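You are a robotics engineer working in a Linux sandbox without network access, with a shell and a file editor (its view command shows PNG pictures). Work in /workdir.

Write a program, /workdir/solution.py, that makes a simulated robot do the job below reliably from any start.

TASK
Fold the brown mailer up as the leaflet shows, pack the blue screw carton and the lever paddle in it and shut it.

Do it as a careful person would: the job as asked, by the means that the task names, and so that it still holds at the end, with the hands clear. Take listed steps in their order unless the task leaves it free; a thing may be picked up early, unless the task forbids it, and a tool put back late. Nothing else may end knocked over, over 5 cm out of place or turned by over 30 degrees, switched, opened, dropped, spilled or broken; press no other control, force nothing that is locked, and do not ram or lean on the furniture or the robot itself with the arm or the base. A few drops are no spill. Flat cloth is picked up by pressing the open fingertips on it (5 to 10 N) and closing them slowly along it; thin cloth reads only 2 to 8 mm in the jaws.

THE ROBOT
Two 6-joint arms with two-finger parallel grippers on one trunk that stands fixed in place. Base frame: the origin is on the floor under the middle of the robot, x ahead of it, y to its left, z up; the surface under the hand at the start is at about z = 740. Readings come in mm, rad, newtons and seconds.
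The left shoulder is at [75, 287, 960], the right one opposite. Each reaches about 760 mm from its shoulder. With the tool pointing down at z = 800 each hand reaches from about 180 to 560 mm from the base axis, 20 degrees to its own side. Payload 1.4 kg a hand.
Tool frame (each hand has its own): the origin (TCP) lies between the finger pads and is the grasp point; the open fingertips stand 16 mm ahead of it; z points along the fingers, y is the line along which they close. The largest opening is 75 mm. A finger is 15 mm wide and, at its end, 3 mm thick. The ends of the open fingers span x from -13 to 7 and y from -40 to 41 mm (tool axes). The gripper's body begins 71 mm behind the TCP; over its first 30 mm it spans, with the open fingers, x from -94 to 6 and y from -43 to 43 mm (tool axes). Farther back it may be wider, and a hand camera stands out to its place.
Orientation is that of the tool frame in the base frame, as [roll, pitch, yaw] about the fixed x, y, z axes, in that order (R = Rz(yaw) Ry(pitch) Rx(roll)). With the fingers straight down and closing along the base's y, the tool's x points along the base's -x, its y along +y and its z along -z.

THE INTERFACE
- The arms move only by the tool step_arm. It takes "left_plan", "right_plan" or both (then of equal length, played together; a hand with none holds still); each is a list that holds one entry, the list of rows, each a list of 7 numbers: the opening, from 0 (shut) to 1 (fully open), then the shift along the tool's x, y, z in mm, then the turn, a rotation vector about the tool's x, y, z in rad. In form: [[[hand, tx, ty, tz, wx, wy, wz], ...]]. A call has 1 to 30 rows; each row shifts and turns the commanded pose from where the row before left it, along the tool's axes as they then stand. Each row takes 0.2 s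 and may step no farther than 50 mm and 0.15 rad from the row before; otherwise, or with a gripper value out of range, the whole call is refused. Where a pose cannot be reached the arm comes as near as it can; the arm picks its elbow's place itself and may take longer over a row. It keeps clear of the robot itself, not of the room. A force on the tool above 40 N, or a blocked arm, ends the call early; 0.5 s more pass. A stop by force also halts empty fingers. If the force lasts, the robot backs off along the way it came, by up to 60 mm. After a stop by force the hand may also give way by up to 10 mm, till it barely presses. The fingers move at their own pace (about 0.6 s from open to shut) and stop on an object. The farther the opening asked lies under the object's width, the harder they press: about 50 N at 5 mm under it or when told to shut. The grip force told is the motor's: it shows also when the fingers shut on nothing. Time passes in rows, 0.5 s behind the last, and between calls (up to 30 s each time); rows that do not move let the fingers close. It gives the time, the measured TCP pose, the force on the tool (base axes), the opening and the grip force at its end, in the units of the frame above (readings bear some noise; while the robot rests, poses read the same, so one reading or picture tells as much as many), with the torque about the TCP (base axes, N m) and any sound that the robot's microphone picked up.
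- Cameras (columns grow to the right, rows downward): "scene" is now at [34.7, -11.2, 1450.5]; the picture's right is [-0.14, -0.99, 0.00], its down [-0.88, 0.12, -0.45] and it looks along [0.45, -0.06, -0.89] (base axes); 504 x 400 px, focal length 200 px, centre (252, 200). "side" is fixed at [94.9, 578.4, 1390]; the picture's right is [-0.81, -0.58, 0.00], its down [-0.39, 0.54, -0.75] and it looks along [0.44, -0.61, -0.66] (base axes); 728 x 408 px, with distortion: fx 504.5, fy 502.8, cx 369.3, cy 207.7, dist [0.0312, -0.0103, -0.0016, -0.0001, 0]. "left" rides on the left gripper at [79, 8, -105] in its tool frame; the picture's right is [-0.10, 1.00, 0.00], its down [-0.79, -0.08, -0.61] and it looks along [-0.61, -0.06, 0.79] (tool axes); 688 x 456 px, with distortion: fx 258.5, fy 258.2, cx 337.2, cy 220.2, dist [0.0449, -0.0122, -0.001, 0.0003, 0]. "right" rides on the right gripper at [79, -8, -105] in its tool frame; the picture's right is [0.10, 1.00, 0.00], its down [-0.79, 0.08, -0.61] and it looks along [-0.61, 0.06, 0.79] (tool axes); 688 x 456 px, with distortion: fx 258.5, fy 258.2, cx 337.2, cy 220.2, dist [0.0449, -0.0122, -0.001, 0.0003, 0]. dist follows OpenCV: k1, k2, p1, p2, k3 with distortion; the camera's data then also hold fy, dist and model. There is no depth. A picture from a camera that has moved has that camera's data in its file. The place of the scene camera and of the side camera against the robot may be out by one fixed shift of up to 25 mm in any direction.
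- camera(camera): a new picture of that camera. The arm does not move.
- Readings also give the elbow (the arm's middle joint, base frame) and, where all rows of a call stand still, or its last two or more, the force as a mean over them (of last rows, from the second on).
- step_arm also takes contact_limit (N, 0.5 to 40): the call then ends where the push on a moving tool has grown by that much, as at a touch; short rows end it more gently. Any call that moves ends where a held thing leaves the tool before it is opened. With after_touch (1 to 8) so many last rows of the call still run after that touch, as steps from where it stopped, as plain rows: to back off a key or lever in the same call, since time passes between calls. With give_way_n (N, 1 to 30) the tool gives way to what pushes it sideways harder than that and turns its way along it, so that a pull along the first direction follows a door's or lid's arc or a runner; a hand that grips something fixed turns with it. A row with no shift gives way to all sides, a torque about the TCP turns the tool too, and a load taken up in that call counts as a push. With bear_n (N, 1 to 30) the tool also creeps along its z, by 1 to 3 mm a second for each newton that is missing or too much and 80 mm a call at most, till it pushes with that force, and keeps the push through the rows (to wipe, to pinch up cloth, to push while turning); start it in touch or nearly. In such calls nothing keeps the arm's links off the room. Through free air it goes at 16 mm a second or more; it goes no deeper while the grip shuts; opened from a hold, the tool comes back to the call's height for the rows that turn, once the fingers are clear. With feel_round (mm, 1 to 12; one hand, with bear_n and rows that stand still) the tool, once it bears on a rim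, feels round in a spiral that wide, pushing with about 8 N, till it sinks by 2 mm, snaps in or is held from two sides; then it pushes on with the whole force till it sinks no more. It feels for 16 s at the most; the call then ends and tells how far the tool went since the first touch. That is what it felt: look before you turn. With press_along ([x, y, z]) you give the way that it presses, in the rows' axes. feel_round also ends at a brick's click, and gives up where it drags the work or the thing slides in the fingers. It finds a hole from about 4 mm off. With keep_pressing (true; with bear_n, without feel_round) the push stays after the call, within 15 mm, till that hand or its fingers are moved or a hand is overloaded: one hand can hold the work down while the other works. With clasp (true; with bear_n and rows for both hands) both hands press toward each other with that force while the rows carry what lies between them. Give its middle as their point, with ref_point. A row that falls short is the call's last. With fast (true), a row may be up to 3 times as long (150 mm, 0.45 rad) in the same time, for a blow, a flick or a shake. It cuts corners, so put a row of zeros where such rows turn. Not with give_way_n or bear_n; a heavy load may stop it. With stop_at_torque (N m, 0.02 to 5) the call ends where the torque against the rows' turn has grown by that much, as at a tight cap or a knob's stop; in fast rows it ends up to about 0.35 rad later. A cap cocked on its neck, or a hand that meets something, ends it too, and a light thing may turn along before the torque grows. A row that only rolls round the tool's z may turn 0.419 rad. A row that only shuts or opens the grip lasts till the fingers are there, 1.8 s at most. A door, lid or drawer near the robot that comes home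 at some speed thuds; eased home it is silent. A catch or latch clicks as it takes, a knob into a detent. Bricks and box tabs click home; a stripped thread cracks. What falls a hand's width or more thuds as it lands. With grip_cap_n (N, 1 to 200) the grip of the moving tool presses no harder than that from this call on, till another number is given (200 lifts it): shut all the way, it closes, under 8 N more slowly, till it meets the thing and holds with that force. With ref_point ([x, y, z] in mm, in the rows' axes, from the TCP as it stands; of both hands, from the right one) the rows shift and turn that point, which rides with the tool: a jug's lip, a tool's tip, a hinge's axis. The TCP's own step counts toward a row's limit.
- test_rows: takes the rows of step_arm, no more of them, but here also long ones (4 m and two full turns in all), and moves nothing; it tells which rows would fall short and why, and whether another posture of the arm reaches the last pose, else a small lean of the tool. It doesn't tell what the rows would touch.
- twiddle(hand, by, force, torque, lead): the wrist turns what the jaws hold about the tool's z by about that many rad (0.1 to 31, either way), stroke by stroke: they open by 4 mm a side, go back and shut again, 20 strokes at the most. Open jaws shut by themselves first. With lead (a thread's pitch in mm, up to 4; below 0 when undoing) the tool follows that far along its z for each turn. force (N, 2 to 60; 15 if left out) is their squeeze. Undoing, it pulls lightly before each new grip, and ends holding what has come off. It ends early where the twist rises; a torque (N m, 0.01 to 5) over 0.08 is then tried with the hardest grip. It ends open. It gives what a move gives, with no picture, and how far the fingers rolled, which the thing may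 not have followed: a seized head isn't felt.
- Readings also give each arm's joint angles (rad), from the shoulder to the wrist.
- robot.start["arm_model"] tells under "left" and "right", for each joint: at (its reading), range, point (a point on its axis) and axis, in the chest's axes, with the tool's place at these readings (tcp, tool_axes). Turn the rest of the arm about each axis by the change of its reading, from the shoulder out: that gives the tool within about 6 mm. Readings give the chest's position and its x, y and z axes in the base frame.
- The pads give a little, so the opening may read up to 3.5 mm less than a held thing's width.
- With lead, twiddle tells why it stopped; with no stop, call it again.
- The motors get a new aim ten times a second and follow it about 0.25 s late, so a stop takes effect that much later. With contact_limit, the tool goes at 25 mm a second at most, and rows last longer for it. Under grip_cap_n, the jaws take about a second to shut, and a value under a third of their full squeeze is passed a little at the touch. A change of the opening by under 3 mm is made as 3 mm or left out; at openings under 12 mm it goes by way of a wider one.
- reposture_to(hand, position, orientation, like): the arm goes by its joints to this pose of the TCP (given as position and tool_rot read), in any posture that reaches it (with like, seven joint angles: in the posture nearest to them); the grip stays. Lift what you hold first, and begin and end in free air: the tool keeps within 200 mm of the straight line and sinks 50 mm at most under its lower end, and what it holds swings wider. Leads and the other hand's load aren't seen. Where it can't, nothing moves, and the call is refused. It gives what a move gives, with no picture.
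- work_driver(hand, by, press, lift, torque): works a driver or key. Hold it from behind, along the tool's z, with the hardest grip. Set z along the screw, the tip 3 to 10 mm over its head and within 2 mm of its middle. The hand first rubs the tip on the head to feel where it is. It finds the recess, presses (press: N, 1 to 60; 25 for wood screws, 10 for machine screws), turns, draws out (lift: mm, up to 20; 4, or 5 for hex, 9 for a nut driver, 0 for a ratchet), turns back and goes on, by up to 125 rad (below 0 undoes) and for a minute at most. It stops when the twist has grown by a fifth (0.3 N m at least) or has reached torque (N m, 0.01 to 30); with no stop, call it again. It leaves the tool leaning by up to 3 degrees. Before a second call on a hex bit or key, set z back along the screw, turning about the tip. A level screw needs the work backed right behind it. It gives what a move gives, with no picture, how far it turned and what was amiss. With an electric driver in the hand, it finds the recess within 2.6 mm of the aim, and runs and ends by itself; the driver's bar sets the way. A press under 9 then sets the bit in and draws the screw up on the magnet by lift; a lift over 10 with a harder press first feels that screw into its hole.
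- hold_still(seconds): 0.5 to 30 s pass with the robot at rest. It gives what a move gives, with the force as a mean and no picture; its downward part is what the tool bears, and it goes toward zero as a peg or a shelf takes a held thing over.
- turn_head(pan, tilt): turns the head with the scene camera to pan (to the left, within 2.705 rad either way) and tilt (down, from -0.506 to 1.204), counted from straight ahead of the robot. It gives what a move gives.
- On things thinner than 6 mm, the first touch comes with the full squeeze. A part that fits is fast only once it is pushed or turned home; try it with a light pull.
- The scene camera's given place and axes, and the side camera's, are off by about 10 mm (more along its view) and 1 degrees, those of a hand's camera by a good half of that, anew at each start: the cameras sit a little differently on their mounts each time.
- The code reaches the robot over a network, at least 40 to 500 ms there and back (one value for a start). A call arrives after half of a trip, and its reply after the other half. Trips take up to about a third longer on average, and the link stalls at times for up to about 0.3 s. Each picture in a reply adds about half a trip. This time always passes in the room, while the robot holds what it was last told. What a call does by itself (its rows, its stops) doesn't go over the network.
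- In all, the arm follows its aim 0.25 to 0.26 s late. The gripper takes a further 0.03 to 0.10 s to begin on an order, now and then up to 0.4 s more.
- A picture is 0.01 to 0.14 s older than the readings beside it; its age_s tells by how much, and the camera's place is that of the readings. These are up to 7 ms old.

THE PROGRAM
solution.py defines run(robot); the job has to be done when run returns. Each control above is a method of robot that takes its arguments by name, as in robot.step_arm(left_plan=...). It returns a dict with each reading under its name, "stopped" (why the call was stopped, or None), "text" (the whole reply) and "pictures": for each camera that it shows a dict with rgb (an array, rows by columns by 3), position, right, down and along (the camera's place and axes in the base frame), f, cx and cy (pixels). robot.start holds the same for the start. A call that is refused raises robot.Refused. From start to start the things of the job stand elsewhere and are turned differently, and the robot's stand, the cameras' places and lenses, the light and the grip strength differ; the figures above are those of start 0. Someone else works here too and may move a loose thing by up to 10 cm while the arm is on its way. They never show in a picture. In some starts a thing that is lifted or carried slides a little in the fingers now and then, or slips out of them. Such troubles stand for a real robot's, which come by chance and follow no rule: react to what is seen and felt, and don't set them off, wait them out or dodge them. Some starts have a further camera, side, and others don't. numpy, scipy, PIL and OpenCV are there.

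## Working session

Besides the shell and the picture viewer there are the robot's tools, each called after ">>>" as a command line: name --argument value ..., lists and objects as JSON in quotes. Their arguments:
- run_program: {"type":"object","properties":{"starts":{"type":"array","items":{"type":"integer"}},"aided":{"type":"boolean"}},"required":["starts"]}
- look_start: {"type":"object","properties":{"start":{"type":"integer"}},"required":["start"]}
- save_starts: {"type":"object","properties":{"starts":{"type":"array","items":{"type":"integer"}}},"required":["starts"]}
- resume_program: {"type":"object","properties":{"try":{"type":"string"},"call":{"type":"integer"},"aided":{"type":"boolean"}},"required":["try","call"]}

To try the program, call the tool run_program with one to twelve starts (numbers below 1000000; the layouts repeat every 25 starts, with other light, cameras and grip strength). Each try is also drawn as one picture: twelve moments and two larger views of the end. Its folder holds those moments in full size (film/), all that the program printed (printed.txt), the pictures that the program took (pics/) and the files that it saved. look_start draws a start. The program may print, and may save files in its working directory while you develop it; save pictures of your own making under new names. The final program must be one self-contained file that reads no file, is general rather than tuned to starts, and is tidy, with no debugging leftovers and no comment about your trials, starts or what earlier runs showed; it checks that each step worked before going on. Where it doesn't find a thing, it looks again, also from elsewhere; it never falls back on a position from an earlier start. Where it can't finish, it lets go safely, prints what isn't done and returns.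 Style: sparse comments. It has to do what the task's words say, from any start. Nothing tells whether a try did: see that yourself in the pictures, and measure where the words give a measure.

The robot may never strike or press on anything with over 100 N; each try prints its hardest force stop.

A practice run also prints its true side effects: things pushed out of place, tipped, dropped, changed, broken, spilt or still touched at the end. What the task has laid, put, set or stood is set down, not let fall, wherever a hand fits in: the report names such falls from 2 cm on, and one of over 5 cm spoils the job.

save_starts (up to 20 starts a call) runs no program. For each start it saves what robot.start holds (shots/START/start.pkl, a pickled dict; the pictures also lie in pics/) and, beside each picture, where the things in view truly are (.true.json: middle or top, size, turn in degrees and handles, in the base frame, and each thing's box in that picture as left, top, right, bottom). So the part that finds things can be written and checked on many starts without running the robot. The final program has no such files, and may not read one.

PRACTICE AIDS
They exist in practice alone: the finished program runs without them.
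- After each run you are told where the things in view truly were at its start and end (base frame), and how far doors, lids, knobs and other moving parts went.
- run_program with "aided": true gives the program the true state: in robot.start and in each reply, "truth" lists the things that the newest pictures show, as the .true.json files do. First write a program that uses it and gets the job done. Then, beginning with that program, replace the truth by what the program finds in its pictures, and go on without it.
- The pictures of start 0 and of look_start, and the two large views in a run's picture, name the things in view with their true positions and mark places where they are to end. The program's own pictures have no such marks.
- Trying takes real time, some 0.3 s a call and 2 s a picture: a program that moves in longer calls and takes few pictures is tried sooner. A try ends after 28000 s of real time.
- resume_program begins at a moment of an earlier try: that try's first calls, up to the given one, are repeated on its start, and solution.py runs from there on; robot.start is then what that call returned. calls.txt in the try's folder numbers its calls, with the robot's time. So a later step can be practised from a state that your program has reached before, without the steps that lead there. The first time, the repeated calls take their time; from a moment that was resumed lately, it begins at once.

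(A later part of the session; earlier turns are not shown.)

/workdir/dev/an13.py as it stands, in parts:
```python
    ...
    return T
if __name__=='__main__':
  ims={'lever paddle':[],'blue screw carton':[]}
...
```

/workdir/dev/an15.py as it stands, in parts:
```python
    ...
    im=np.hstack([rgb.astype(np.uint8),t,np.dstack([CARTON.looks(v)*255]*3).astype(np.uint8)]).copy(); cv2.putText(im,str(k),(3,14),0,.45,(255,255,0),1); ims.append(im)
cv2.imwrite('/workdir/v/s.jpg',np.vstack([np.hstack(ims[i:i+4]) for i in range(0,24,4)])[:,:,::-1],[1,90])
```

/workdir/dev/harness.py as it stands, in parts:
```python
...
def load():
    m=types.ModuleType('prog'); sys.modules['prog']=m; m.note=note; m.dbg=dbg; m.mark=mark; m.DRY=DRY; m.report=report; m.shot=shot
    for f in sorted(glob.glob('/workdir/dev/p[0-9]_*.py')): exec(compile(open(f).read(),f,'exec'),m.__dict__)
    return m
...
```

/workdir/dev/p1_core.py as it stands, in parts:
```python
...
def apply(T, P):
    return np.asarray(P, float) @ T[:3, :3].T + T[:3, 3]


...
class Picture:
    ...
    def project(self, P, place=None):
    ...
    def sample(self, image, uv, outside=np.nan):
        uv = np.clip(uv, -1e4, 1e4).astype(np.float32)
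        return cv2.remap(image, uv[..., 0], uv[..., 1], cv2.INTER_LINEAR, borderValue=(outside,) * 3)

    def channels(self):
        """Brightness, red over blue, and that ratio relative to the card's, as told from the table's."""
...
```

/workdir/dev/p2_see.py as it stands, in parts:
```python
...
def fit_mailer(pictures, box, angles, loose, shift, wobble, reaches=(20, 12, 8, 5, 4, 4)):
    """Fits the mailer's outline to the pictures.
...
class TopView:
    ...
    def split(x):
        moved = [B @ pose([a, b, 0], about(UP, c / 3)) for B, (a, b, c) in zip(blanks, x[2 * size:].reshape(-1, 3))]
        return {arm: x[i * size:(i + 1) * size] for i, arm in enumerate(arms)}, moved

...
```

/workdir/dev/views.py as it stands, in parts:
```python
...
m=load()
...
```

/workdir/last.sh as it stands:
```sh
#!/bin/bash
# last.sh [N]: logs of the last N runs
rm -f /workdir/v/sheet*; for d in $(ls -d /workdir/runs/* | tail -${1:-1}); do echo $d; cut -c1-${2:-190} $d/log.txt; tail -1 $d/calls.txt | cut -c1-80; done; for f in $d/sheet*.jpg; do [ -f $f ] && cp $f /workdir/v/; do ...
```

```bash
cd /workdir; ./last.sh 2 170 | grep -v -E '^(==|search|calib|gauge|lift )'
```

```text
/workdir/runs/078_start2
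#42 obs err [-6.9  4.3] -1.2 moved [ 0.1 -0. ] -0.0 share 46  | 
STEP 0
#50 picked | box 0 0 0 |  | tip 1 -1 6 off 1 -1 1 F 0 2 -6 o46 g12
  [ 52 STOPPED stopped in row 7 (left hand): the held thing left the tool; the comman forces before [-1.2, -0.4, -5.9] [6.4, -2.2, 2.1] after [0.4, -0.5, 0.0] [0.0, 0.6, 
move the screw carton aside a move was cut short: stopped in row 7 (left hand): the held thing left the tool; the commanded pose is now the measured one 
#58 obs err [-0.  0.] -0.0 moved [-0.  0.] -0.0 share 97  | 
#65 picked | box 0 -0 0 |  | tip 0 -1 5 off 0 -1 0 F -1 -1 -7 o46 g12
#69 set | box 0 -0 0 |  | tip -561 -143 8 off -0 0 3 F 1 -3 -9 o46 g12
  [ 70 heard : crack ]
STEP 1
STEP 2
#77 obs err [-0.1 -0.1] 0.0 moved [-0.1 -0.1] 0.0 share 79  | 
#86 stroke | box 0 -1 -0 | front=37 | tip 23 -1 22 off -7 -1 1 F -17 -6 -32 o67 g8
#89 stroke | box 1 -2 -0 | front=61 | tip 21 0 24 off -4 0 -1 F -18 -7 -31 o61 g8
#92 stroke | box -0 -2 -0 | front=112 | tip 6 -0 9 off -13 -0 -11 F -20 -7 -30 o18 g10
  [ 93 STOPPED stopped in row 5 (right hand): the force on the tool passed its limit  forces before [-3.7, -1.9, -1.2] [-13.8, 0.5, 29.7] after [0.2, -0.8, -0.3] [-5.9, -
#99 obs err [-0.6  0.4] 0.0 moved [-2.2  3.2] 0.0 share 97 front:56/57 | front=57
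#101 obs err [-0.6  0.4] 0.0 moved [-0.  0.] -0.0 share 74  | 
#109 stroke | box -0 -2 -0 | front=121 | tip -0 -2 10 off -23 -2 -14 F 1 4 -27 o13 g0
#112 stroke | box -0 -2 -0 | front=124 | tip -2 -3 9 off -26 -3 -15 F 6 6 -26 o9 g0
#116 obs err [0.3 0.5] 0.3 moved [-1.5  1.6] 0.3 share 98 front:66/66 | front=66
STEP 3
bring right 16 16 30 -1
#120 pinched | box -1 6 1 | front=89 | tip -4 -3 23 off -4 -3 -3 F -4 0 2 o2 g28
#125 obs err [ 0.9 -0. ] 0.2 moved [ -9.2 -11.1] 2.1 share 86 front:67/66 | front=66
STEP 4
#127 obs err [ 0.9 -0.1] 0.2 moved [ 0.  -0.1] 0.0 share 86  | 
  [ 132 STOPPED stopped in row 4 (right hand): the force on the tool passed its limit  forces before [3.0, 1.1, 0.2] [5.4, 2.3, -2.5] after [-0.2, 0.6, 0.1] [-0.6, 0.2, 1
#138 obs err [0.8 0. ] 0.2 moved [-0.1  0.1] -0.0 share 85 tuck flap:-1/0 front:67/66 | 
#140 obs err [0.9 0. ] 0.2 moved [ 0.1 -0. ] 0.0 share 85  | 
#147 stroke | box -1 1 -0 | tuck flap=42 | tip 21 2 20 off -5 2 0 F -20 23 -30 o62 g8
#150 stroke | box -1 3 -0 | tuck flap=62 | tip 22 2 20 off -2 2 -1 F -20 22 -30 o56 g7
STEP 5
#159 obs err [0.4 0.2] 0.2 moved [-0.1  3.2] 0.0 share 74  | tuck flap=29
#163 up | box -0 -0 -0 | back=103 lid=8 | tip -11 -11 49 off -2 -1 -2 F -7 8 -6 o0 g34
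#165 flatten [145.  55.] | box -0 -0 -0 | back=146 Lbe=-26 lid=-41 Rbe=-26 tuck flap=12 | tip -45 -10 31 off -0 1 0 F -8 -0 -12 o0 g34
#166 flatten [147.  56.] | box -0 -0 -0 |  | tip -47 -11 30 off -1 -1 -1 F -10 1 -17 o0 g35
#167 flatten [147.  55.] | box -0 -0 -0 | Lbe=-28 Rbe=-28 | tip -46 -11 30 off 0 -0 -1 F -10 -1 -17 o0 g34
#168 flatten [147.  55.] | box -0 -0 -0 |  | tip -46 -11 30 off 0 -0 -0 F -10 -0 -18 o0 g35
#169 flatten [148.  55.] | box -0 -0 -0 |  | tip -47 -11 30 off -0 0 0 F -10 -0 -17 o0 g35
#174 obs err [1.1 0.3] 0.2 moved [0.7 0. ] -0.0 share 77 back:83/82 lid:-22/-21 tuck flap:22/22 Rbe:-13/-13 Lbe:-35/-13 | back=82 Lbe=-13 lid=-21 Rbe=-13 tuck flap=22
STEP 6
#186 flatten [144.  58.] | box -1 -0 -0 | front=146 Lfe=-26 Rfe=-26 | tip -47 -41 34 off -2 -0 -2 F -9 -2 -13 o0 g37
#187 flatten [151.  57.] | box -1 -0 -0 | front=152 Lfe=-44 Rfe=-44 | tip -50 -40 28 off -2 1 -6 F -10 1 -17 o0 g37
#188 flatten [157.  57.] | box -1 -0 -0 | front=157 Lfe=-59 Rfe=-64 | tip -52 -40 22 off -2 0 -6 F -9 1 -20 o0 g37
#189 flatten [157.  56.] | box -1 -0 -0 |  | tip -52 -40 22 off -0 -0 -1 F -9 1 -23 o0 g36
#190 flatten [157.  56.] | box -1 -0 -0 | Rfe=-66 | tip -52 -41 22 off -0 -0 0 F -9 1 -23 o0 g36
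#195 obs err [0.8 0.4] 0.2 moved [-0.3  0.2] -0.0 share 75 front:92/92 back:83/82 lid:-22/-21 Rfe:-35/-35 Lfe:-32/-32 | front=92 Lfe=-32 Rfe=-35
STEP 7
bring right 19 19 30 -1
#199 pinched | box -1 3 1 | back=80 front=88 | tip 0 5 22 off 0 5 -4 F -12 5 4 o2 g30
#204 obs err [-0.1  0.1] 0.2 moved [-1.   7.1] 0.1 share 91 front:85/88 | 
STEP 8
#212 obs err [-0.2  0.2] 0.2 moved [-0.1  0.1] 0.0 share 79 back:81/79 lid:-27/-21 | 
#214 start | box 0 -0 -0 |  | tip 25 -24 -60 off -1 -2 -1 F 0 -2 -36 o0 g37
#216 end | box 0 -0 -0 | back=92 Lbe=69 | tip 10 -26 22 off 4 2 -3 F -7 -5 18 o0 g37
#218 start | box 0 -0 -0 | back=82 Lbe=34 | tip 57 -24 7 off 1 4 1 F -3 6 5 o0 g37
#220 end | box 0 -0 -0 | back=66 Lbe=172 | tip -38 -30 4 off -11 -15 -6 F -7 4 -11 o0 g37
#222 back | box 0 -0 -0 | Lbe=93 | tip 53 -69 43 off 3 -3 -8 F 2 -5 15 o0 g37
#223 obs err [-0.   0.2] 0.2 moved [ 0.2 -0. ] 0.0 share 72 back:67/66 | 
#225 start | box -0 -0 -0 |  | tip -120 -78 41 off -1 -1 -0 F 3 1 -6 o54 g0
#226 caught | box -0 -0 -0 | front=85 Lfe=10 | tip -127 -56 42 off -1 -1 -1 F -0 15 -2 o4 g0
#227 turned | box -0 -0 -0 | front=82 Lfe=152 | tip -55 -46 42 off -5 2 -2 F -5 -9 6 o6 g7
  [ 228 STOPPED stopped in row 5 (left hand): the held thing left the tool; the comman forces before [4.8, -3.6, 0.5] [-1.0, 0.2, 20.9] after [-0.6, -0.8, 0.3] [-0.4, -1.
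#232 square | box -0 -0 -0 | front=85 Lfe=97 | tip -85 -16 43 off 1 1 1 F 7 10 -1 o4 g0
#238 obs err [ 0.  -0.5] 0.4 moved [ 0.  -0.6] 0.2 share 89 back:67/66 lid:-23/-21 | Lfe=82
STEP 9
#246 obs err [-0.2 -0.1] 0.3 moved [-0.2  0.3] -0.1 share 75 back:67/66 lid:-23/-21 | 
#248 start | box 0 0 -0 |  | tip 28 19 -54 off 2 -3 5 F -2 -2 -16 o0 g39
#250 end | box 0 0 -0 | back=87 Rbe=78 | tip 9 20 33 off 2 -8 8 F -6 6 13 o0 g39
#252 start | box 0 0 -0 | back=83 Rbe=40 | tip 58 20 12 off 3 -8 7 F -3 -4 -4 o0 g38
#254 end | box 0 0 -0 | back=65 Rbe=167 | tip -31 22 8 off -4 7 -3 F -10 -2 -13 o0 g38
#256 back | box 0 0 -0 | Rbe=90 | tip 53 66 51 off 2 2 -2 F 3 2 12 o0 g39
#257 obs err [-0.1 -0. ] 0.3 moved [0.1 0.1] 0.0 share 72 back:66/65 | 
#260 start | box 0 0 -0 |  | tip 120 -77 41 off 1 -1 -1 F -5 11 -5 o54 g0
#261 caught | box 0 -2 -1 | Rfe=10 | tip 130 -59 41 off 4 -4 -2 F -1 10 -2 o4 g1
#262 turned | box 0 -2 -1 | front=81 Rfe=154 | tip 49 -51 41 off -1 -2 -3 F 8 -8 9 o6 g9
  [ 263 STOPPED stopped in row 5 (right hand): the held thing left the tool; the comma forces before [-0.3, 1.0, 20.7] [4.5, 6.5, -0.1] after [-0.3, 0.7, 4.2] [-0.3, 0.8,
#267 square | box 0 -2 -1 | front=88 Rfe=94 | tip 85 -21 42 off -0 -4 -0 F -8 10 -2 o4 g1
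#273 obs err [-0.1 -0.2] 0.4 moved [-0.1 -2.2] -1.0 share 88 back:66/65 lid:-21/-21 | Rfe=83
STEP 10
#282 obs err [ 0.5 -0.2] 0.3 moved [0.6 1. ] -0.0 share 71  | 
#291 stroke | box -0 0 -0 | Rinner=28 Rwall top=3 | tip 26 4 20 off -4 4 1 F -16 7 -31 o67 g13
#294 stroke | box -0 0 -0 | Rinner=42 | tip 25 2 21 off -4 2 1 F -13 5 -31 o65 g8
#300 ear pinched | box 1 -1 -0 | Lbe=90 Rinner=16 | tip -89 39 36 off 1 -3 -6 F 3 5 -2 o2 g18
#301 righted | box 2 -10 4 | back=92 Lbe=85 | tip -92 10 25 off -2 -14 -5 F -6 -9 -2 o2 g17
#306 obs err [0.6 0.2] -0.4 moved [ 2.2 -9.5] 3.3 share 76 back:93/92 Rinner:15/16 | 
#309 ear pinched | box 0 1 0 | Rfe=89 | tip 91 -27 38 off 1 4 2 F 0 -1 -7 o2 g16
#310 righted | box 1 2 0 | front=92 | tip 90 -24 35 off 0 -0 5 F -8 16 -6 o2 g14
#313 obs err [ 0.3 -0.1] 0.5 moved [0.8 1.6] 0.9 share 50  | Rfe=83
#317 over | box -0 0 -1 | Rfe=90 Rinner=77 Router=90 Rwall top=17 | tip -18 27 67 off -6 -3 1 F -9 8 -6 o50 g1
  [ 318 STOPPED stopped in row 10 (right hand): the held thing left the tool; the comm forces before [-0.7, 1.2, 19.4] [-5.4, -4.9, 4.8] after [-0.1, 1.5, 2.8] [-2.1, -0.
  [ 319 STOPPED stopped in row 3 (right hand): the held thing left the tool; the comma forces before [-0.1, 1.5, 2.8] [-2.1, -0.3, 2.2] after [-1.6, 0.5, 2.1] [-0.8, -0.3
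#324 in | box -0 1 0 | Rinner=125 Rwall top=47 | tip -9 35 24 off -6 2 3 F 1 2 -11 o15 g2
#325 drag 12 0 15 200 | box -0 1 0 |  | tip -9 35 24 off -0 -0 2 F -0 3 -21 o15 g2
#326 drag 20 2 15 200 | box -0 1 0 |  | tip -7 33 21 off 2 -2 -0 F -3 4 -28 o15 g1
#327 drag 22 8 15 200 | box -0 1 0 | Rinner=116 Rwall top=56 | tip -12 34 23 off -3 2 4 F -12 7 -30 o15 g4
#328 drag 20 6 0 28 | box -0 1 0 | Rinner=114 Rwall top=66 | tip -4 30 17 off 8 -4 -3 F 0 1 -28 o9 g32
#329 drag 20 6 0 200 | box -0 1 0 |  | tip -2 30 17 off 1 -0 2 F 3 0 -29 o9 g32
#330 drag 24 14 0 2 | box -0 1 0 | Rinner=113 Rwall top=67 | tip -8 31 17 off -4 1 3 F -14 6 -30 o9 g34
#331 drag 24 14 0 2 | box -0 1 0 |  | tip -6 33 18 off 3 2 3 F -12 5 -30 o12 g6
#332 drag 24 14 0 2 | box -0 1 0 | Rinner=111 Rwall top=69 | tip -6 34 19 off 2 1 4 F -12 6 -29 o16 g6
#333 drag 24 10 22 200 | box -0 1 0 | Rinner=102 Rwall top=72 | tip -10 36 22 off -3 2 5 F -16 6 -30 o22 g9
#334 drag 20 6 0 28 | box -0 1 0 | Rinner=106 Rwall top=70 | tip -3 33 20 off 7 -4 1 F -1 2 -31 o19 g25
#335 drag 20 6 0 200 | box -0 1 0 | Rinner=111 | tip -1 32 19 off 1 -0 2 F -2 3 -30 o14 g43
#336 drag 24 14 0 2 | box -0 1 0 | Rinner=106 Rwall top=75 | tip -5 36 23 off -2 3 6 F -14 6 -29 o18 g6
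  [ 337 heard : click, click ]
#337 drag 24 14 0 2 | box -0 1 0 | Rinner=101 Rwall top=80 | tip -4 37 23 off 2 1 3 F -13 5 -28 o22 g6
#340 obs err [-0.7  0. ] 0.2 moved [-3.9  1.3] -0.3 share 50  | 
STEP 11
#349 obs err [-1.1 -0.1] 0.4 moved [-0.4 -0.1] 0.2 share 49  | front=88 Rinner=102
#351 obs err [-0.5 -0.3] 0.3 moved [ 0.6 -0.2] -0.1 share 73  | 
#358 stroke | box 0 0 -0 | Linner=21 Lwall top=12 | tip 26 -4 23 off -6 -4 3 F -11 -5 -31 o70 g8
#361 stroke | box 0 0 -0 | Lfe=83 Linner=32 Lwall top=8 | tip 25 -4 23 off -6 -4 3 F -13 -6 -31 o69 g9
#364 obs err [-0.5 -0.2] 0.3 moved [-0.  0.] -0.0 share 75 Linner:8/10 | Lfe=82 Linner=10
#368 over | box 0 0 -0 | Lbe=90 Lfe=90 Linner=32 Louter=90 Lwall top=53 | tip -20 -31 68 off -7 -1 3 F -7 -6 -5 o50 g1
#370 in | box 1 1 -1 | Linner=65 Lwall top=97 | tip -9 -33 30 off -6 0 9 F -3 -7 -21 o20 g48
#371 drag 12 0 15 200 | box 1 1 -1 | Linner=68 Lwall top=94 | tip -10 -32 30 off -1 1 3 F -2 -5 -22 o20 g46
#372 drag 20 2 15 200 | box 1 1 -1 | Linner=70 | tip -11 -30 29 off -0 1 1 F -2 -4 -29 o20 g44
#373 drag 22 8 15 200 | box 1 1 -1 | Linner=76 Lwall top=88 | tip -13 -31 30 off -1 -0 3 F -15 -10 -29 o19 g44
#374 drag 20 6 0 28 | box 1 1 -1 | Linner=82 Lwall top=84 | tip -5 -28 26 off 7 3 -2 F 2 -3 -25 o18 g25
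  [ 375 heard : click, click ]
#375 drag 20 6 0 200 | box 1 1 -1 | Linner=99 Lwall top=81 | tip 0 -28 24 off 5 -0 1 F 3 -4 -25 o9 g50
#381 obs err [ 0.5 -0.1] 0.6 moved [1.  1.1] -0.7 share 97 lid:-17/-21 tuck flap:20/22 | Rwall top=77
STEP 12
#390 picked | box -0 0 -1 |  | tip -2 -2 7 off -2 -2 2 F 3 2 -7 o41 g13
#395 set | box -0 0 -1 | back=91 | tip -31 5 11 off 1 -1 1 F 0 3 -6 o41 g12
#399 obs err [ 0.4 -0.4] 0.3 moved [-0.   0.7] -0.3 share 99  | 
#419 picked | box 12 8 -11 |  | tip 0 -1 5 off 0 -1 0 F -2 -0 -6 o40 g13
#426 set | box -170 28 -13 tilt 68 | Rinner=86 Rwall top=95 tuck flap=23 | tip -31 3 9 off 0 -1 1 F -0 -1 -6 o40 g13
#430 obs err [37.3 35.9] 89.5 moved [-175.    74.7] 76.2 share 28  | 
#439 picked | box -36 37 -89 |  | tip -3 -1 5 off -3 -1 -0 F 1 -2 -6 o40 g13
  [ 442 the left forearm leant on something, up to 5 N :  ]
  [ 443 the left forearm leant on something, up to 5 N :  ]
#446 set | box -49 50 -100 tilt 10 | back=86 lid=-25 | tip -22 0 32 off 7 -1 24 F 1 1 -18 o40 g12
#450 obs err [36.5 36.5] 89.8 moved [-6.6  4.8] -7.6 share 24  | back=89 lid=-21 tuck flap=45
STEP 13
#459 picked | box -37 36 -90 |  | tip 14 -0 3 off 0 -0 -2 F 0 -1 -5 o36 g17
pack the lever paddle the right hand cannot reach [628. 109. 768.]
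#466 obs err [36.4 36.5] 89.8 moved [-0.   0.1] 0.0 share 23 lid:-4/-21 tuck flap:-3/45 | 
#474 picked | box -37 36 -90 |  | tip 12 0 3 off -2 0 -2 F 1 4 -5 o36 g18
pack the lever paddle the right hand cannot reach [628. 109. 768.]
#481 obs err [36.3 36.4] 89.9 moved [-0.   0.2] 0.1 share 24 lid:-3/-21 tuck flap:-12/45 | 
#488 picked | box -37 36 -90 |  | tip 14 2 5 off 0 2 -0 F -2 -6 -5 o37 g18
pack the lever paddle the right hand cannot reach [628. 110. 768.]
#495 obs err [36.5 36.6] 89.8 moved [ 0.1 -0.3] -0.1 share 24 lid:-4/-21 tuck flap:-10/45 | 
Traceback (most recent call last):
  File "/workdir/dev/harness.py", line 71, in run
    try: f(robot)
         ~^^^^^^^
  File "solution.py", line 6, in run
    j=begin(robot,m); go(j)
                      ~~^^^
  File "/workdir/dev/harness.py", line 117, in go
    note('STEP',k); j.ensure(*step)
                    ~~~~~~~~^^^^^^^
  File "/workdir/dev/p5_job.py", line 592, in ensure
    raise Failed(f"could not {what}")
prog.Failed: could not pack the lever paddle

real s 983.5 {'step_arm': array([404., 876., 996.]), 'turn_head': array([1., 1., 1.]), 'camera': array([90., 60.,  0.])}
495 997.9 s camera
/workdir/runs/078_start7
#42 obs err [  0.6 -15.1] 0.5 moved [-0.1  0. ] 0.0 share 89  | 
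STEP 0
#51 picked | box 0 0 -0 |  | tip 2 2 3 off 2 2 -2 F -3 -1 -7 o45 g14
#56 set | box 0 0 -0 |  | tip -287 556 5 off -2 -1 2 F 2 3 -9 o45 g13
  [ 57 heard : crack ]
STEP 1
STEP 2
#64 obs err [-0. -0.] -0.0 moved [-0. -0.] -0.0 share 83  | 
#72 stroke | box 0 -1 0 | front=38 | tip 26 1 20 off -4 1 -0 F -15 6 -31 o68 g11
  [ 75 STOPPED stopped in row 9 (right hand): the force on the tool passed its limit  forces before [0.7, 0.4, -2.4] [-6.3, -5.2, 30.9] after [-0.4, -0.5, -0.6] [1.2, -0.
#81 obs err [-0.5  0.2] -0.6 moved [  3.5 -17.8] -3.6 share 95 front:66/65 | front=65
#83 obs err [-0.4  0.2] -0.7 moved [ 0.1 -0. ] -0.0 share 85  | 
  [ 91 STOPPED stopped in row 1 (right hand): the force on the tool passed its limit  forces before [5.8, 3.2, 2.1] [-0.1, -4.0, 38.0] after [0.1, -0.3, 0.3] [0.1, -0.1, 
#97 obs err [-0.3 -0.1] -0.6 moved [  0.8 -20.4] 0.1 share 94 front:66/65 | 
#99 obs err [-0.3 -0.2] -0.6 moved [ 0.  -0.1] -0.0 share 82  | 
#107 stroke | box 1 -3 1 | front=128 | tip -2 4 7 off -25 4 -15 F -10 8 -27 o3 g2
#110 stroke | box 1 -6 1 | front=124 | tip 3 5 8 off -17 5 -13 F -14 8 -27 o6 g0
#114 obs err [-0.3 -0.3] -0.6 moved [ 1.2 -6.4] 0.0 share 93 front:69/68 | front=68
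STEP 3
bring right 9 9 20 1
#118 pinched | box 3 0 -0 | front=90 | tip -1 -1 24 off -1 -1 -2 F -7 6 2 o2 g31
#123 obs err [-0.2 -0.1] 0.1 moved [  1.  -14.1] 0.4 share 86 front:69/68 | front=68
STEP 4
#125 obs err [-0.3 -0.2] 0.1 moved [-0.1 -0.1] 0.0 share 85  | 
#133 stroke | box 0 1 -0 | tuck flap=44 | tip 24 -3 23 off -5 -3 1 F -20 -21 -31 o65 g10
#136 stroke | box 0 1 -0 | tuck flap=66 | tip 22 -3 22 off -4 -3 0 F -20 -21 -31 o58 g9
STEP 5
#145 obs err [0.1 0.3] 0.1 moved [0.3 1.5] -0.0 share 75  | tuck flap=30
#149 up | box -0 -0 -0 | back=106 lid=7 | tip -14 13 59 off -5 3 8 F -9 -12 -9 o0 g40
#151 flatten [148.  58.] | box -0 -0 -0 | back=147 Lbe=-28 lid=-42 Rbe=-28 tuck flap=11 | tip -49 8 31 off -0 0 -1 F -7 -0 -12 o0 g40
#152 flatten [149.  57.] | box -0 -0 -0 |  | tip -49 8 30 off -0 1 -1 F -8 1 -17 o0 g40
#153 flatten [149.  57.] | box -0 -0 -0 |  | tip -49 8 30 off 0 -0 0 F -9 1 -17 o0 g40
#154 flatten [149.  57.] | box -0 -0 -0 |  | tip -49 8 30 off 0 0 -0 F -9 1 -17 o0 g40
#155 flatten [149.  58.] | box -0 -0 -0 |  | tip -50 9 30 off -1 1 -0 F -8 0 -17 o0 g40
#160 obs err [-0.3  0. ] 0.1 moved [-0.4 -0.3] 0.0 share 78 back:82/82 lid:-20/-21 tuck flap:21/22 Rbe:-34/-13 Lbe:-14/-13 | back=82 Lbe=-13 lid=-21 Rbe=-13 tuck flap=22
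STEP 6
#172 flatten [147.  51.] | box 0 -0 -0 | front=148 Lfe=-29 Rfe=-29 | tip -43 34 27 off -2 -0 -3 F -8 -1 -12 o0 g45
#173 flatten [156.  50.] | box 0 -0 -0 | front=155 Lfe=-56 Rfe=-56 | tip -46 34 20 off -3 -0 -7 F -9 -1 -16 o0 g45
#174 flatten [161.  50.] | box 0 -0 -0 | front=159 Lfe=-71 Rfe=-65 | tip -47 33 16 off -1 -0 -4 F -8 -2 -20 o0 g45
#175 flatten [162.  50.] | box 0 -0 -0 | Lfe=-73 | tip -47 34 16 off -0 1 -1 F -8 0 -22 o0 g45
#176 flatten [162.  50.] | box 0 -0 -0 |  | tip -47 34 15 off 0 -0 -1 F -7 -2 -22 o0 g45
#181 obs err [0.2 0.2] 0.1 moved [0.5 0.2] 0.0 share 77 front:94/93 back:82/82 lid:-20/-21 Rfe:-35/-35 Lfe:-39/-39 | front=93 Lfe=-39 Rfe=-35
STEP 7
bring right 17 19 8 1
#185 pinched | box -0 -0 -0 | front=91 Rfe=-34 | tip -0 -1 24 off -0 -1 -2 F -7 12 2 o2 g30
#190 obs err [-0.  1.] -0.5 moved [-0.7  8.1] 0.3 share 90 front:84/89 | back=76 front=89
bring left 4 4 20 1
#194 pinched | box 0 -1 1 |  | tip -0 3 29 off -0 3 3 F -10 10 -2 o2 g31
#199 obs err [0.5 1. ] -0.1 moved [-2.5 -1.6] 1.2 share 92 front:85/89 | 
STEP 8
#207 obs err [0.5 1.3] 0.0 moved [-0.   0.3] 0.1 share 75 back:77/76 lid:-24/-21 | 
#209 start | box -0 -1 -0 |  | tip 26 -23 -56 off -0 -1 3 F -1 4 -7 o0 g45
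#211 end | box -0 -1 -0 | back=95 Lbe=29 | tip 11 -34 11 off 5 -6 -14 F -5 -3 20 o0 g46
#213 start | box -0 -1 -0 | back=82 Lbe=12 | tip 58 -23 9 off 2 5 3 F -1 3 -7 o0 g45
#215 end | box -0 -1 -0 | back=68 Lbe=171 | tip -32 -28 3 off -5 -13 -8 F -10 3 -12 o0 g45
#217 back | box -0 -1 -0 | Lbe=92 | tip 51 -76 42 off 0 -4 -4 F 4 -4 7 o0 g45
#218 obs err [0.5 1.2] 0.0 moved [-0. -0.] 0.0 share 74 back:68/68 | 
#220 start | box -0 -1 -0 |  | tip -121 -77 41 off -2 -1 -1 F 4 0 -6 o54 g0
#221 caught | box -0 -1 -0 | Lfe=6 | tip -131 -57 40 off -5 -2 -2 F 2 16 -2 o5 g0
#222 turned | box -0 -0 -1 | front=80 Lfe=157 | tip -56 -47 41 off -6 1 -3 F -5 -9 7 o3 g53
#223 square | box -0 -0 -1 | Lfe=99 | tip -87 -17 43 off -1 0 1 F 14 16 -1 o4 g1
#229 obs err [0.1 1. ] -0.3 moved [-0.3  0.7] -1.4 share 88 back:69/68 lid:-23/-21 | Lfe=85
STEP 9
#237 obs err [0.2 1.2] -0.4 moved [0.1 0.2] -0.0 share 79 back:69/68 lid:-22/-21 | 
#239 start | box -0 -1 0 |  | tip 22 22 -55 off -4 -0 4 F 0 2 -28 o0 g45
#241 end | box -0 -1 0 | back=80 Rbe=88 | tip 5 18 34 off -1 -10 8 F -2 9 12 o0 g45
#243 start | box -0 -1 0 | Rbe=45 | tip 54 17 12 off -2 -11 6 F -1 1 1 o0 g45
#245 end | box -0 -1 0 | back=66 Rbe=170 | tip -37 25 6 off -10 10 -5 F -8 2 -11 o0 g45
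#247 back | box -0 -1 0 | back=62 Rbe=92 | tip 47 57 46 off -1 -5 -2 F 7 10 11 o0 g45
#248 obs err [0.2 1.3] -0.4 moved [0.  0.1] 0.0 share 75 back:62/62 | 
#251 start | box -0 -1 0 |  | tip 117 -78 41 off -1 -2 -1 F -0 16 4 o53 g0
#252 caught | box -0 -2 -1 | front=86 Rfe=8 | tip 127 -57 40 off 1 -2 -3 F 1 14 3 o5 g1
#253 turned | box -3 1 7 | back=64 front=77 Rfe=146 | tip 62 -38 37 off 12 10 -6 F 6 -8 12 o4 g53
#254 square | box -1 -4 5 | front=86 Rfe=91 | tip 89 -21 35 off 3 -4 -7 F -8 11 6 o2 g42
#260 obs err [-0.1  1.4] -0.1 moved [-1.4 -2.9] 5.3 share 89 back:65/64 lid:-21/-21 | Rfe=80
STEP 10
#269 obs err [-0.2  1.7] -0.2 moved [-0.1  0.3] -0.1 share 79  | 
#277 stroke | box 0 -2 0 | Rinner=21 Rwall top=11 | tip 27 4 21 off -4 4 2 F -12 9 -28 o69 g8
#280 stroke | box 0 -2 0 | Rinner=38 Rwall top=2 | tip 27 5 23 off -3 5 2 F -10 6 -28 o67 g9
#286 ear pinched | box 0 -2 0 | Rinner=14 | tip -91 42 42 off -1 -1 -1 F 5 5 -5 o2 g29
#287 righted | box 2 -7 3 | back=92 Lbe=86 | tip -92 13 31 off -2 -10 1 F -3 -5 -4 o2 g28
#292 obs err [0.2 1.3] -0.0 moved [ 1.9 -5.5] 3.2 share 75 back:93/92 Rinner:16/14 | 
#295 ear pinched | box -0 -1 0 | Rfe=90 | tip 88 -35 32 off -2 -4 -4 F 1 1 -1 o3 g15
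#296 righted | box -0 -0 1 | front=92 | tip 90 -29 30 off -0 -5 0 F -7 22 -2 o3 g14
#299 obs err [0.6 1.6] -0.4 moved [0.5 1.3] 0.6 share 54  | Rfe=80
#303 over | box -1 2 1 | Rfe=90 Rinner=68 Router=90 Rwall top=26 | tip -22 28 65 off -9 -2 -1 F -5 9 1 o50 g0
#305 in | box -1 2 2 | Rinner=128 Rwall top=40 | tip -11 34 29 off -7 1 8 F 2 6 -13 o16 g8
#306 drag 12 0 15 200 | box -1 2 2 | Rinner=126 Rwall top=44 | tip -12 34 24 off -1 -0 -3 F 1 2 -10 o16 g5
#307 drag 20 2 15 200 | box -1 2 2 | Rbe=90 Rwall top=46 | tip -10 30 17 off 2 -4 -4 F 0 2 -23 o15 g2
#308 drag 22 8 15 200 | box -1 2 2 | Rinner=115 Rwall top=57 | tip -13 33 19 off -1 3 4 F -13 10 -27 o16 g5
#309 drag 20 6 0 28 | box -1 2 2 | Rinner=113 Rwall top=67 | tip -6 29 15 off 6 -4 -2 F 1 1 -26 o9 g32
#310 drag 20 6 0 200 | box -1 2 2 |  | tip -3 28 13 off 2 -1 1 F 2 0 -27 o9 g32
#311 drag 24 14 0 2 | box -1 2 2 |  | tip -8 31 16 off -3 3 5 F -16 11 -29 o10 g37
  [ 312 STOPPED stopped in row 3 (right hand): the force on the tool passed its limit  forces before [-0.2, -0.6, 18.4] [-4.5, -17.4, 34.8] after [-1.5, 1.3, 3.5] [-2.2, 
roll the right side a move was cut short: stopped in row 3 (right hand): the force on the tool passed its limit at 40 N (the readings are from after the stop); the comman
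#321 obs err [-310.3  111. ] 5.6 moved [29.   8.2] 1.0 share 2 back:134/80 tuck flap:21/22 Rfe:82/83 front:85/86 lid:-21/-18 Lbe:88/85 Rbe:88/87 Lfe:82/84 | back=80 front
l passed its limit at 40 N (the readings are from after the stop); the commanded pose is now the measured one 

During handling of the above exception, another exception occurred:

Traceback (most recent call last):
  File "/workdir/dev/harness.py", line 71, in run
    try: f(robot)
         ~^^^^^^^
  File "solution.py", line 6, in run
    j=begin(robot,m); go(j)
                      ~~^^^
  File "/workdir/dev/harness.py", line 117, in go
    note('STEP',k); j.ensure(*step)
                    ~~~~~~~~^^^^^^^
  File "/workdir/dev/p5_job.py", line 591, in ensure
    self.recover()
    ~~~~~~~~~~~~^^
  File "/workdir/dev/p5_job.py", line 580, in recover
    self.observe(dict.fromkeys(self.slack, 15))
    ~~~~~~~~~~~~^^^^^^^^^^^^^^^^^^^^^^^^^^^^^^^
  File "/workdir/dev/p3_scout.py", line 69, in observe
    raise Failed("the mailer is not in sight")
prog.Failed: the mailer is not in sight

real s 660.2 {'step_arm': array([264., 583., 665.]), 'turn_head': array([1., 1., 1.]), 'camera': array([56., 38.,  0.])}
321 666.9 s camera
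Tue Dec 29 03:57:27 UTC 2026
```

```bash
cd /workdir; for r in 046 047 048 049 055 057 063 065; do echo $r; grep -hE '^#[0-9]+ (over|in|stroke|roll|arc|up)' runs/${r}_*/log.txt | sed -E 's/\| box [^|]*\|//; s/(lid|tuck flap)=-?[0-9]+ ?//g' | cut -c1-170 | head -8; done
cat > dev/ov.py <<'E'
"""ov.py RUN_START:N ... -> v/s.jpg : crops of saved observations round the box"""
import sys,glob,pickle,cv2; sys.path.insert(0,'/workdir/dev')
import harness, numpy as np; m=harness.load()
def get(a):
    r,n=a.split(':'); r,s=r.split('_'); return pickle.load(open(f'/workdir/runs/{int(r):03d}_start{s}/obs_{n}.pkl','rb'))
def crop(p,box,half=130):
    if p.arm: return cv2.resize(p.rgb[20:400,64:624],(560,380))
    u,v=p.project(box[:3,3]+[0,0,40]); k=half*0.26; M=np.array([[280/k,0,280-u*280/k],[0,280/k,190-v*280/k]]); return cv2.warpAffine(p.rgb,M,(560,380),flags=cv2.INTER_CUBIC)
def sheet(ims,name='/workdir/v/s.jpg',cols=3):
    cols=min(cols,len(ims)); ims=ims+[ims[0]*0]*(-len(ims)%cols); cv2.imwrite(name,np.vstack([np.hstack(ims[i:i+cols]) for i in range(0,len(ims),cols)])[:,:,::-1],[1,88])
if __name__=='__main__':
    ims=[]
    for a in sys.argv[1:]:
        P,K,box,*_=get(a)
        for p in P:
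            im=(255*(crop(p,box,200)/255.)**.75).astype(np.uint8); cv2.putText(im,a,(5,20),0,.6,(255,255,0),2); ims.append(im)
    sheet(ims)
E
ls runs/078_start2/obs_*|tr '\n' ' ' | sed 's/runs.078_start2.obs_//g'; grep -E "search" runs/078_start2/log.txt; python dev/ov.py 78_2:399 78_2:317 78_2:324 78_2:368 78_2:370 78_2:234
```

```text
046
#201 stroke  back=85 front=84 Lbe=-32 Lfe=-36 Rbe=95 Rfe=94 Rinner=3 Rwing=-12
#206 stroke  back=79 front=84 Lbe=-32 Lfe=-36 Rbe=95 Rfe=94 Rinner=36 Rwing=-16
047
#201 stroke  back=79 front=84 Lbe=-31 Lfe=-36 Rbe=95 Rfe=94 Rinner=31
#206 stroke  back=79 front=84 Lbe=-31 Lfe=-36 Rbe=95 Rfe=94 Rinner=44
048
049
055
#233 stroke  back=67 front=85 Lbe=93 Lfe=79 Rbe=88 Rfe=81 Rinner=31
#236 stroke  back=67 front=85 Lbe=93 Lfe=79 Rbe=88 Rfe=81 Rinner=43
#256 over  back=74 front=86 Lbe=93 Lfe=79 Rfe=90 Rinner=66 Router=90 Rwall top=18
#262 in  back=75 front=86 Lbe=93 Lfe=79 Rfe=90 Rinner=118 Router=90 Rwall top=27
057
#260 over  back=92 Lbe=85 Lfe=79 Rbe=90 Rfe=90 Rinner=59 Router=90 Rwall top=23
#262 in  back=92 Lbe=84 Lfe=79 Rbe=91 Rfe=90 Rinner=126 Router=90 Rwall top=22
063
065
#309 stroke  back=91 front=88 Lbe=84 Lfe=79 Linner=29 Lwall top=2 Rinner=98 Router=90 Rwall top=82
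#312 stroke  back=91 front=88 Lbe=84 Lfe=79 Linner=42 Rinner=98 Router=90 Rwall top=82
#319 over  back=90 front=88 Lbe=90 Lfe=90 Linner=60 Louter=90 Lwall top=28 Rinner=98 Router=90 Rwall top=82
#321 in  back=90 front=88 Lbe=90 Lfe=90 Linner=126 Louter=90 Lwall top=45 Rinner=98 Router=90 Rwall top=82
101.pkl 116.pkl 125.pkl 127.pkl 138.pkl 140.pkl 159.pkl 174.pkl 195.pkl 204.pkl 212.pkl 216.pkl 220.pkl 223.pkl 235.pkl 238.pkl 246.pkl 250.pkl 254.pkl 257.pkl 270.pkl 273.pkl 282.pkl 306.pkl 313.pkl 317.pkl 324.pkl 340.pkl 349.pkl 351.pkl 364.pkl 368.pkl 370.pkl 381.pkl 399.pkl 42.pkl 430.pkl 450.pkl 466.pkl 481.pkl 495.pkl 58.pkl 77.pkl 99.pkl search screw carton 72 [466. 226.] 32.0
search screw carton 89 [476. 233.] 36.0
search screw carton 82 [442. 316.] 32.0
search screw carton 88 [452.  324.5] 36.0
search screw carton 83 [379. 454.] 0.0
search lever paddle 87 [ 529. -404.] -68.0
search screw carton 83 [376. 454.] 0.0
search screw carton 85 [381.5 404. ] 172.0
search screw carton 91 [381.  403.5] 176.0
search screw carton -1 [ 459.6 -109.5] 44.0
search screw carton -2 [ 226. -620.] 136.0
search screw carton 12 [652. 163.] 112.0
search screw carton 18 [394.  -8.] 88.0
search screw carton 74 [379.  22.] 8.0
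search screw carton 61 [395.   15.5] 176.0
search screw carton 69 [396.  15.] 172.0
search screw carton -1 [527.3  68.4] 36.0
search screw carton 66 [370.  31.] 8.0
search screw carton 89 [378.5  32. ] 4.0
search screw carton 62 [442.3 185.4] 64.0
search lever paddle 87 [ 529. -404.] -68.0
search lever paddle 94 [ 534.5 -406. ] -68.0
search lever paddle 85 [ 532. -401.] -68.0
search lever paddle 90 [ 536. -403.] -64.0
search lever paddle 88 [ 532. -407.] -84.0
search lever paddle 90 [ 539.  -407.5] -84.0Traceback (most recent call last):
  File "/workdir/dev/ov.py", line 14, in <module>
    P,K,box,*_=get(a)
               ~~~^^^
  File "/workdir/dev/ov.py", line 5, in get
    r,n=a.split(':'); r,s=r.split('_'); return pickle.load(open(f'/workdir/runs/{int(r):03d}_start{s}/obs_{n}.pkl','rb'))
                                                           ~~~~^^^^^^^^^^^^^^^^^^^^^^^^^^^^^^^^^^^^^^^^^^^^^^^^^^^^^^^^^
FileNotFoundError: [Errno 2] No such file or directory: '/workdir/runs/078_start2/obs_234.pkl'
```

```bash
cd /workdir; python dev/ov.py 78_2:399 78_2:317 78_2:324 78_2:368 78_2:370 78_2:235
```

```text
(no output)
```

View /workdir/v/s.jpg

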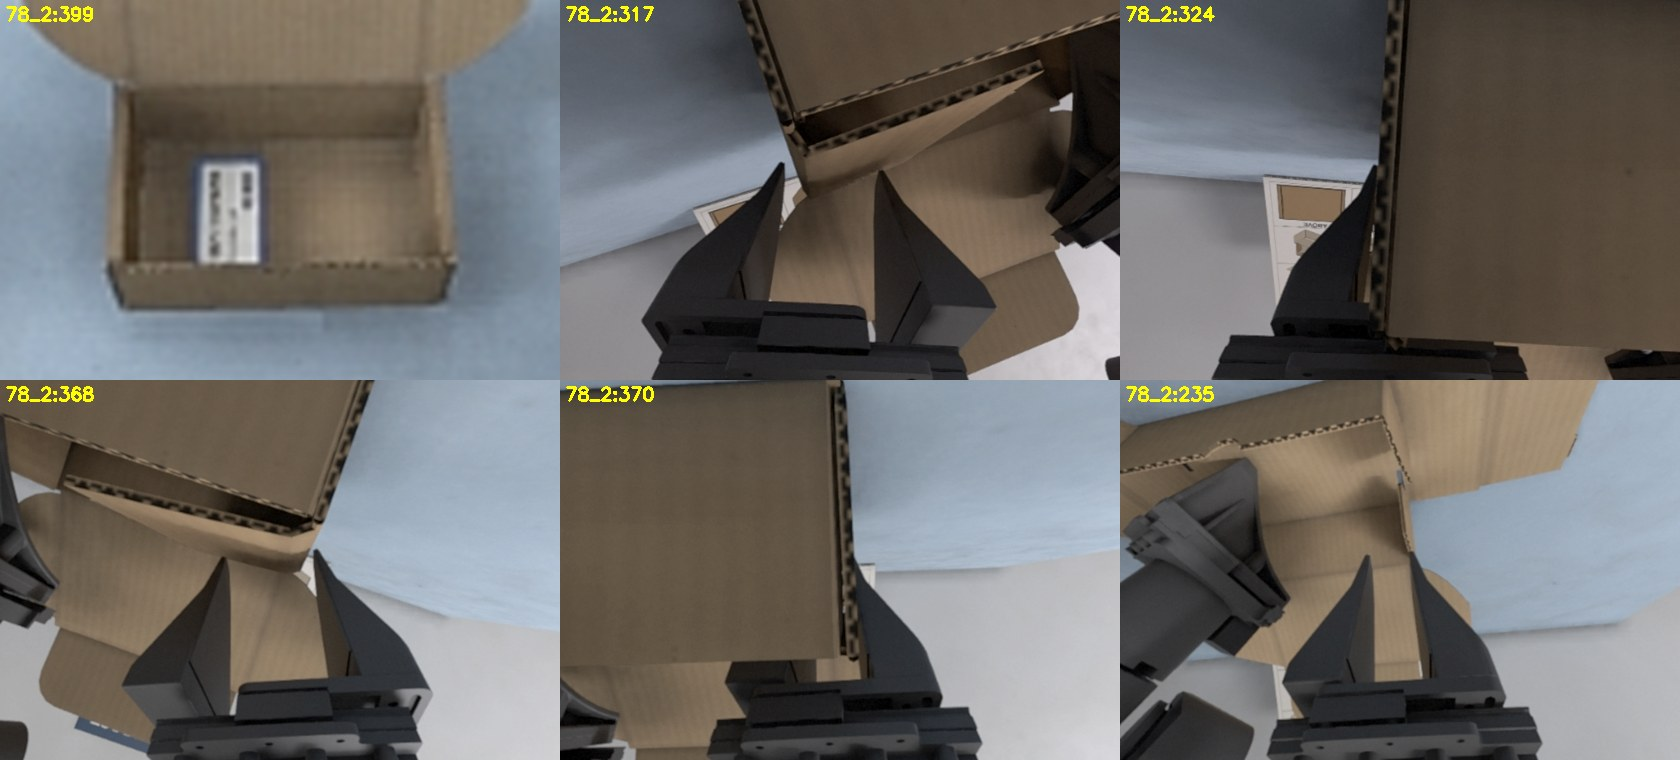

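```bash
cd /workdir; cat dev/views.py; cat > dev/an17.py <<'E'
import sys; sys.path.insert(0,'/workdir/dev')
from ov import *
import views
globals().update({k:v for k,v in m.__dict__.items() if k[0]!='_' and k not in('load',)})
P,K,box,*_=get('78_2:399'); L=[(P[0],box)]
p,K,box,tag=views.get('/workdir/runs/067_start8/view_385.pkl'); q=Picture.__new__(Picture); q.__dict__.update(p.__dict__); q.cache=None
B=fit_mailer([q],box,{'back':90,'front':90,'lid':-25,'tuck':22,**{(n,s):90 for n in('outer','rim','inner','front ear','back ear') for s in(1,-1)}},{'lid':10},20,[0],(40,25,15,8,4)).box; L.append((q,B))
for p,B in L:
    X,Y=np.meshgrid(np.arange(-72,73,8.),np.arange(40,-41,-10.)); uv=p.project(apply(B,np.stack([X,Y,0*X+20],-1)))
    light,red,tone=(p.sample(c,uv) for c in p.channels()); print(np.round(tone*100).astype(int)); print(light.astype(int))
E
python dev/an17.py
```

```text
import sys,glob,pickle,os; sys.path.insert(0,'/workdir/dev')
from harness import *
m=load()
def get(f):
    p,K,box,tag=pickle.load(open(f,'rb')); return p,K,box,tag
if __name__=='__main__':
    for d in sorted(glob.glob('/workdir/runs/*')):
        fs=sorted(glob.glob(d+'/view_*.pkl'),key=lambda f:int(f.split('_')[-1][:-4]))
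        if fs:
            out=[]
            for f in fs:
                p,K,box,tag=get(f); out.append(f"{f.split('_')[-1][:-4]}{p.arm.name[0] if p.arm else 's'}")
            print(d[-10:-7],' '.join(out))
[[ -1  -3  -2  -9 -11 -12 -12 -12  -5  -2  -2  -1   0   1   0   0  -1  -1  -4]
 [  1   0 -13 -54 -46 -45 -46 -51 -27   1   1   0   1   1   2   1   1   1   0]
 [  1   2 -20 -56 -38 -35 -37 -42 -29  -1   2   2   1   2   1   0   0   1   2]
 [  1  -1 -19 -54 -36 -35 -37 -41 -29   1   3   3   2   4   1   2   2   1   0]
 [  2   1 -16 -51 -36 -35 -37 -41 -30   2   4   4   4   4   3   3   2   1   1]
 [  3   2 -14 -49 -36 -35 -35 -40 -28   2   3   2   4   3   3   2   1   1   0]
 [  1   1 -14 -46 -36 -35 -35 -41 -31   1   3   1   2   3   3   1   1   0   0]
 [  3   4  -9 -43 -34 -34 -35 -41 -32   0   1   2   0   0   1   1   0   1   1]
 [ -1   0  -4 -10  -9 -11 -14 -19 -12   2  -1   2   2   3   3   1   2   1   1]]
[[ 50  48  49  49  54  55  58  57  64  68  69  71  73  72  75  73  70  68  62]
 [ 51  49  51  68  96  97 105  97  64  67  72  74  77  78  80  78  76  72  66]
 [ 53  52  52  93 109 156 157 137  67  71  75  79  83  84  85  84  80  74  70]
 [ 57  55  53 100 112 163 161 140  68  71  76  83  89  92  95  92  88  83  79]
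 [ 60  56  55 107 119 164 165 156  72  72  78  87  94  99 101  99  94  87  83]
 [ 60  56  54 110 136 169 179 179  73  74  79  89  98 103 105 103  99  90  86]
 [ 61  57  55 115 132 163 178 181  72  74  81  93  98 103 105 106  99  91  83]
 [ 60  55  53 112 119 162 180 179  69  72  78  87  95  99 104 104  98  88  78]
 [ 77  72  74  74  77  74  78  81  64  68  73  69  71  72  73  72  72  77  75]]
[[ -4 -11 -40 -43 -46 -47 -47 -52 -27  -3  -2  -1  -5  -4  -8  -6  -2  -2  -3]
 [ -4 -13 -44 -39 -37 -38 -37 -50 -35  -2  -1  -1  -7 -11 -21 -10  -2  -1  -2]
 [ -3 -12 -47 -39 -36 -37 -35 -52 -39  -2   0   1  -8 -20 -31 -13  -3  -1   1]
 [ -3 -13 -50 -41 -36 -37 -37 -52 -38  -2   0  -1 -10 -29 -37 -16  -4   0   0]
 [ -3 -13 -54 -42 -37 -38 -36 -49 -34  -2   0  -5 -17 -42 -42 -27  -8  -1   0]
 [ -1 -12 -56 -44 -38 -38 -35 -46 -32  -3  -2 -11 -33 -44 -44 -36 -12  -3  -1]
 [ -2 -13 -57 -45 -39 -39 -37 -48 -35  -5  -4 -15 -35 -42 -43 -40 -13  -4  -1]
 [  2  -7 -50 -49 -50 -54 -57 -66 -38  -5  -3 -12 -28 -30 -30 -30 -10   1   2]
 [ -4  -4  -8 -12 -11 -15 -16 -23  -5  -1  -1  -7  -7  -8  -7  -6  -2  -3   0]]
[[ 57  60  73 102  99 108 113 100  67  68  72  75  78  56  53  65  68  68  68]
 [ 58  62  91 169 161 176 139 144  70  70  74  79  82  39  35  64  69  69  71]
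 [ 58  59  90 170 165 174 134 143  69  70  74  78  83  42  40  63  67  69  73]
 [ 60  61  89 175 174 184 153 155  70  70  74  79  71  40  41  54  69  70  74]
 [ 60  62  88 140 163 190 142 169  67  68  72  77  47  42  44  46  71  74  74]
 [ 61  64  84 112 167 188 141 181  64  66  70  70  43  42  46  49  65  75  73]
 [ 60  63  79 127 167 182 143 175  62  64  68  66  44  46  51  54  59  72  69]
 [ 56  60  72 118 124 126 126 114  61  65  62  62  44  48  48  48  58  65  64]
 [ 94  94  91  96  81  88  81  83  69  75  81  94  85  90  86  80  84  92  86]]
```

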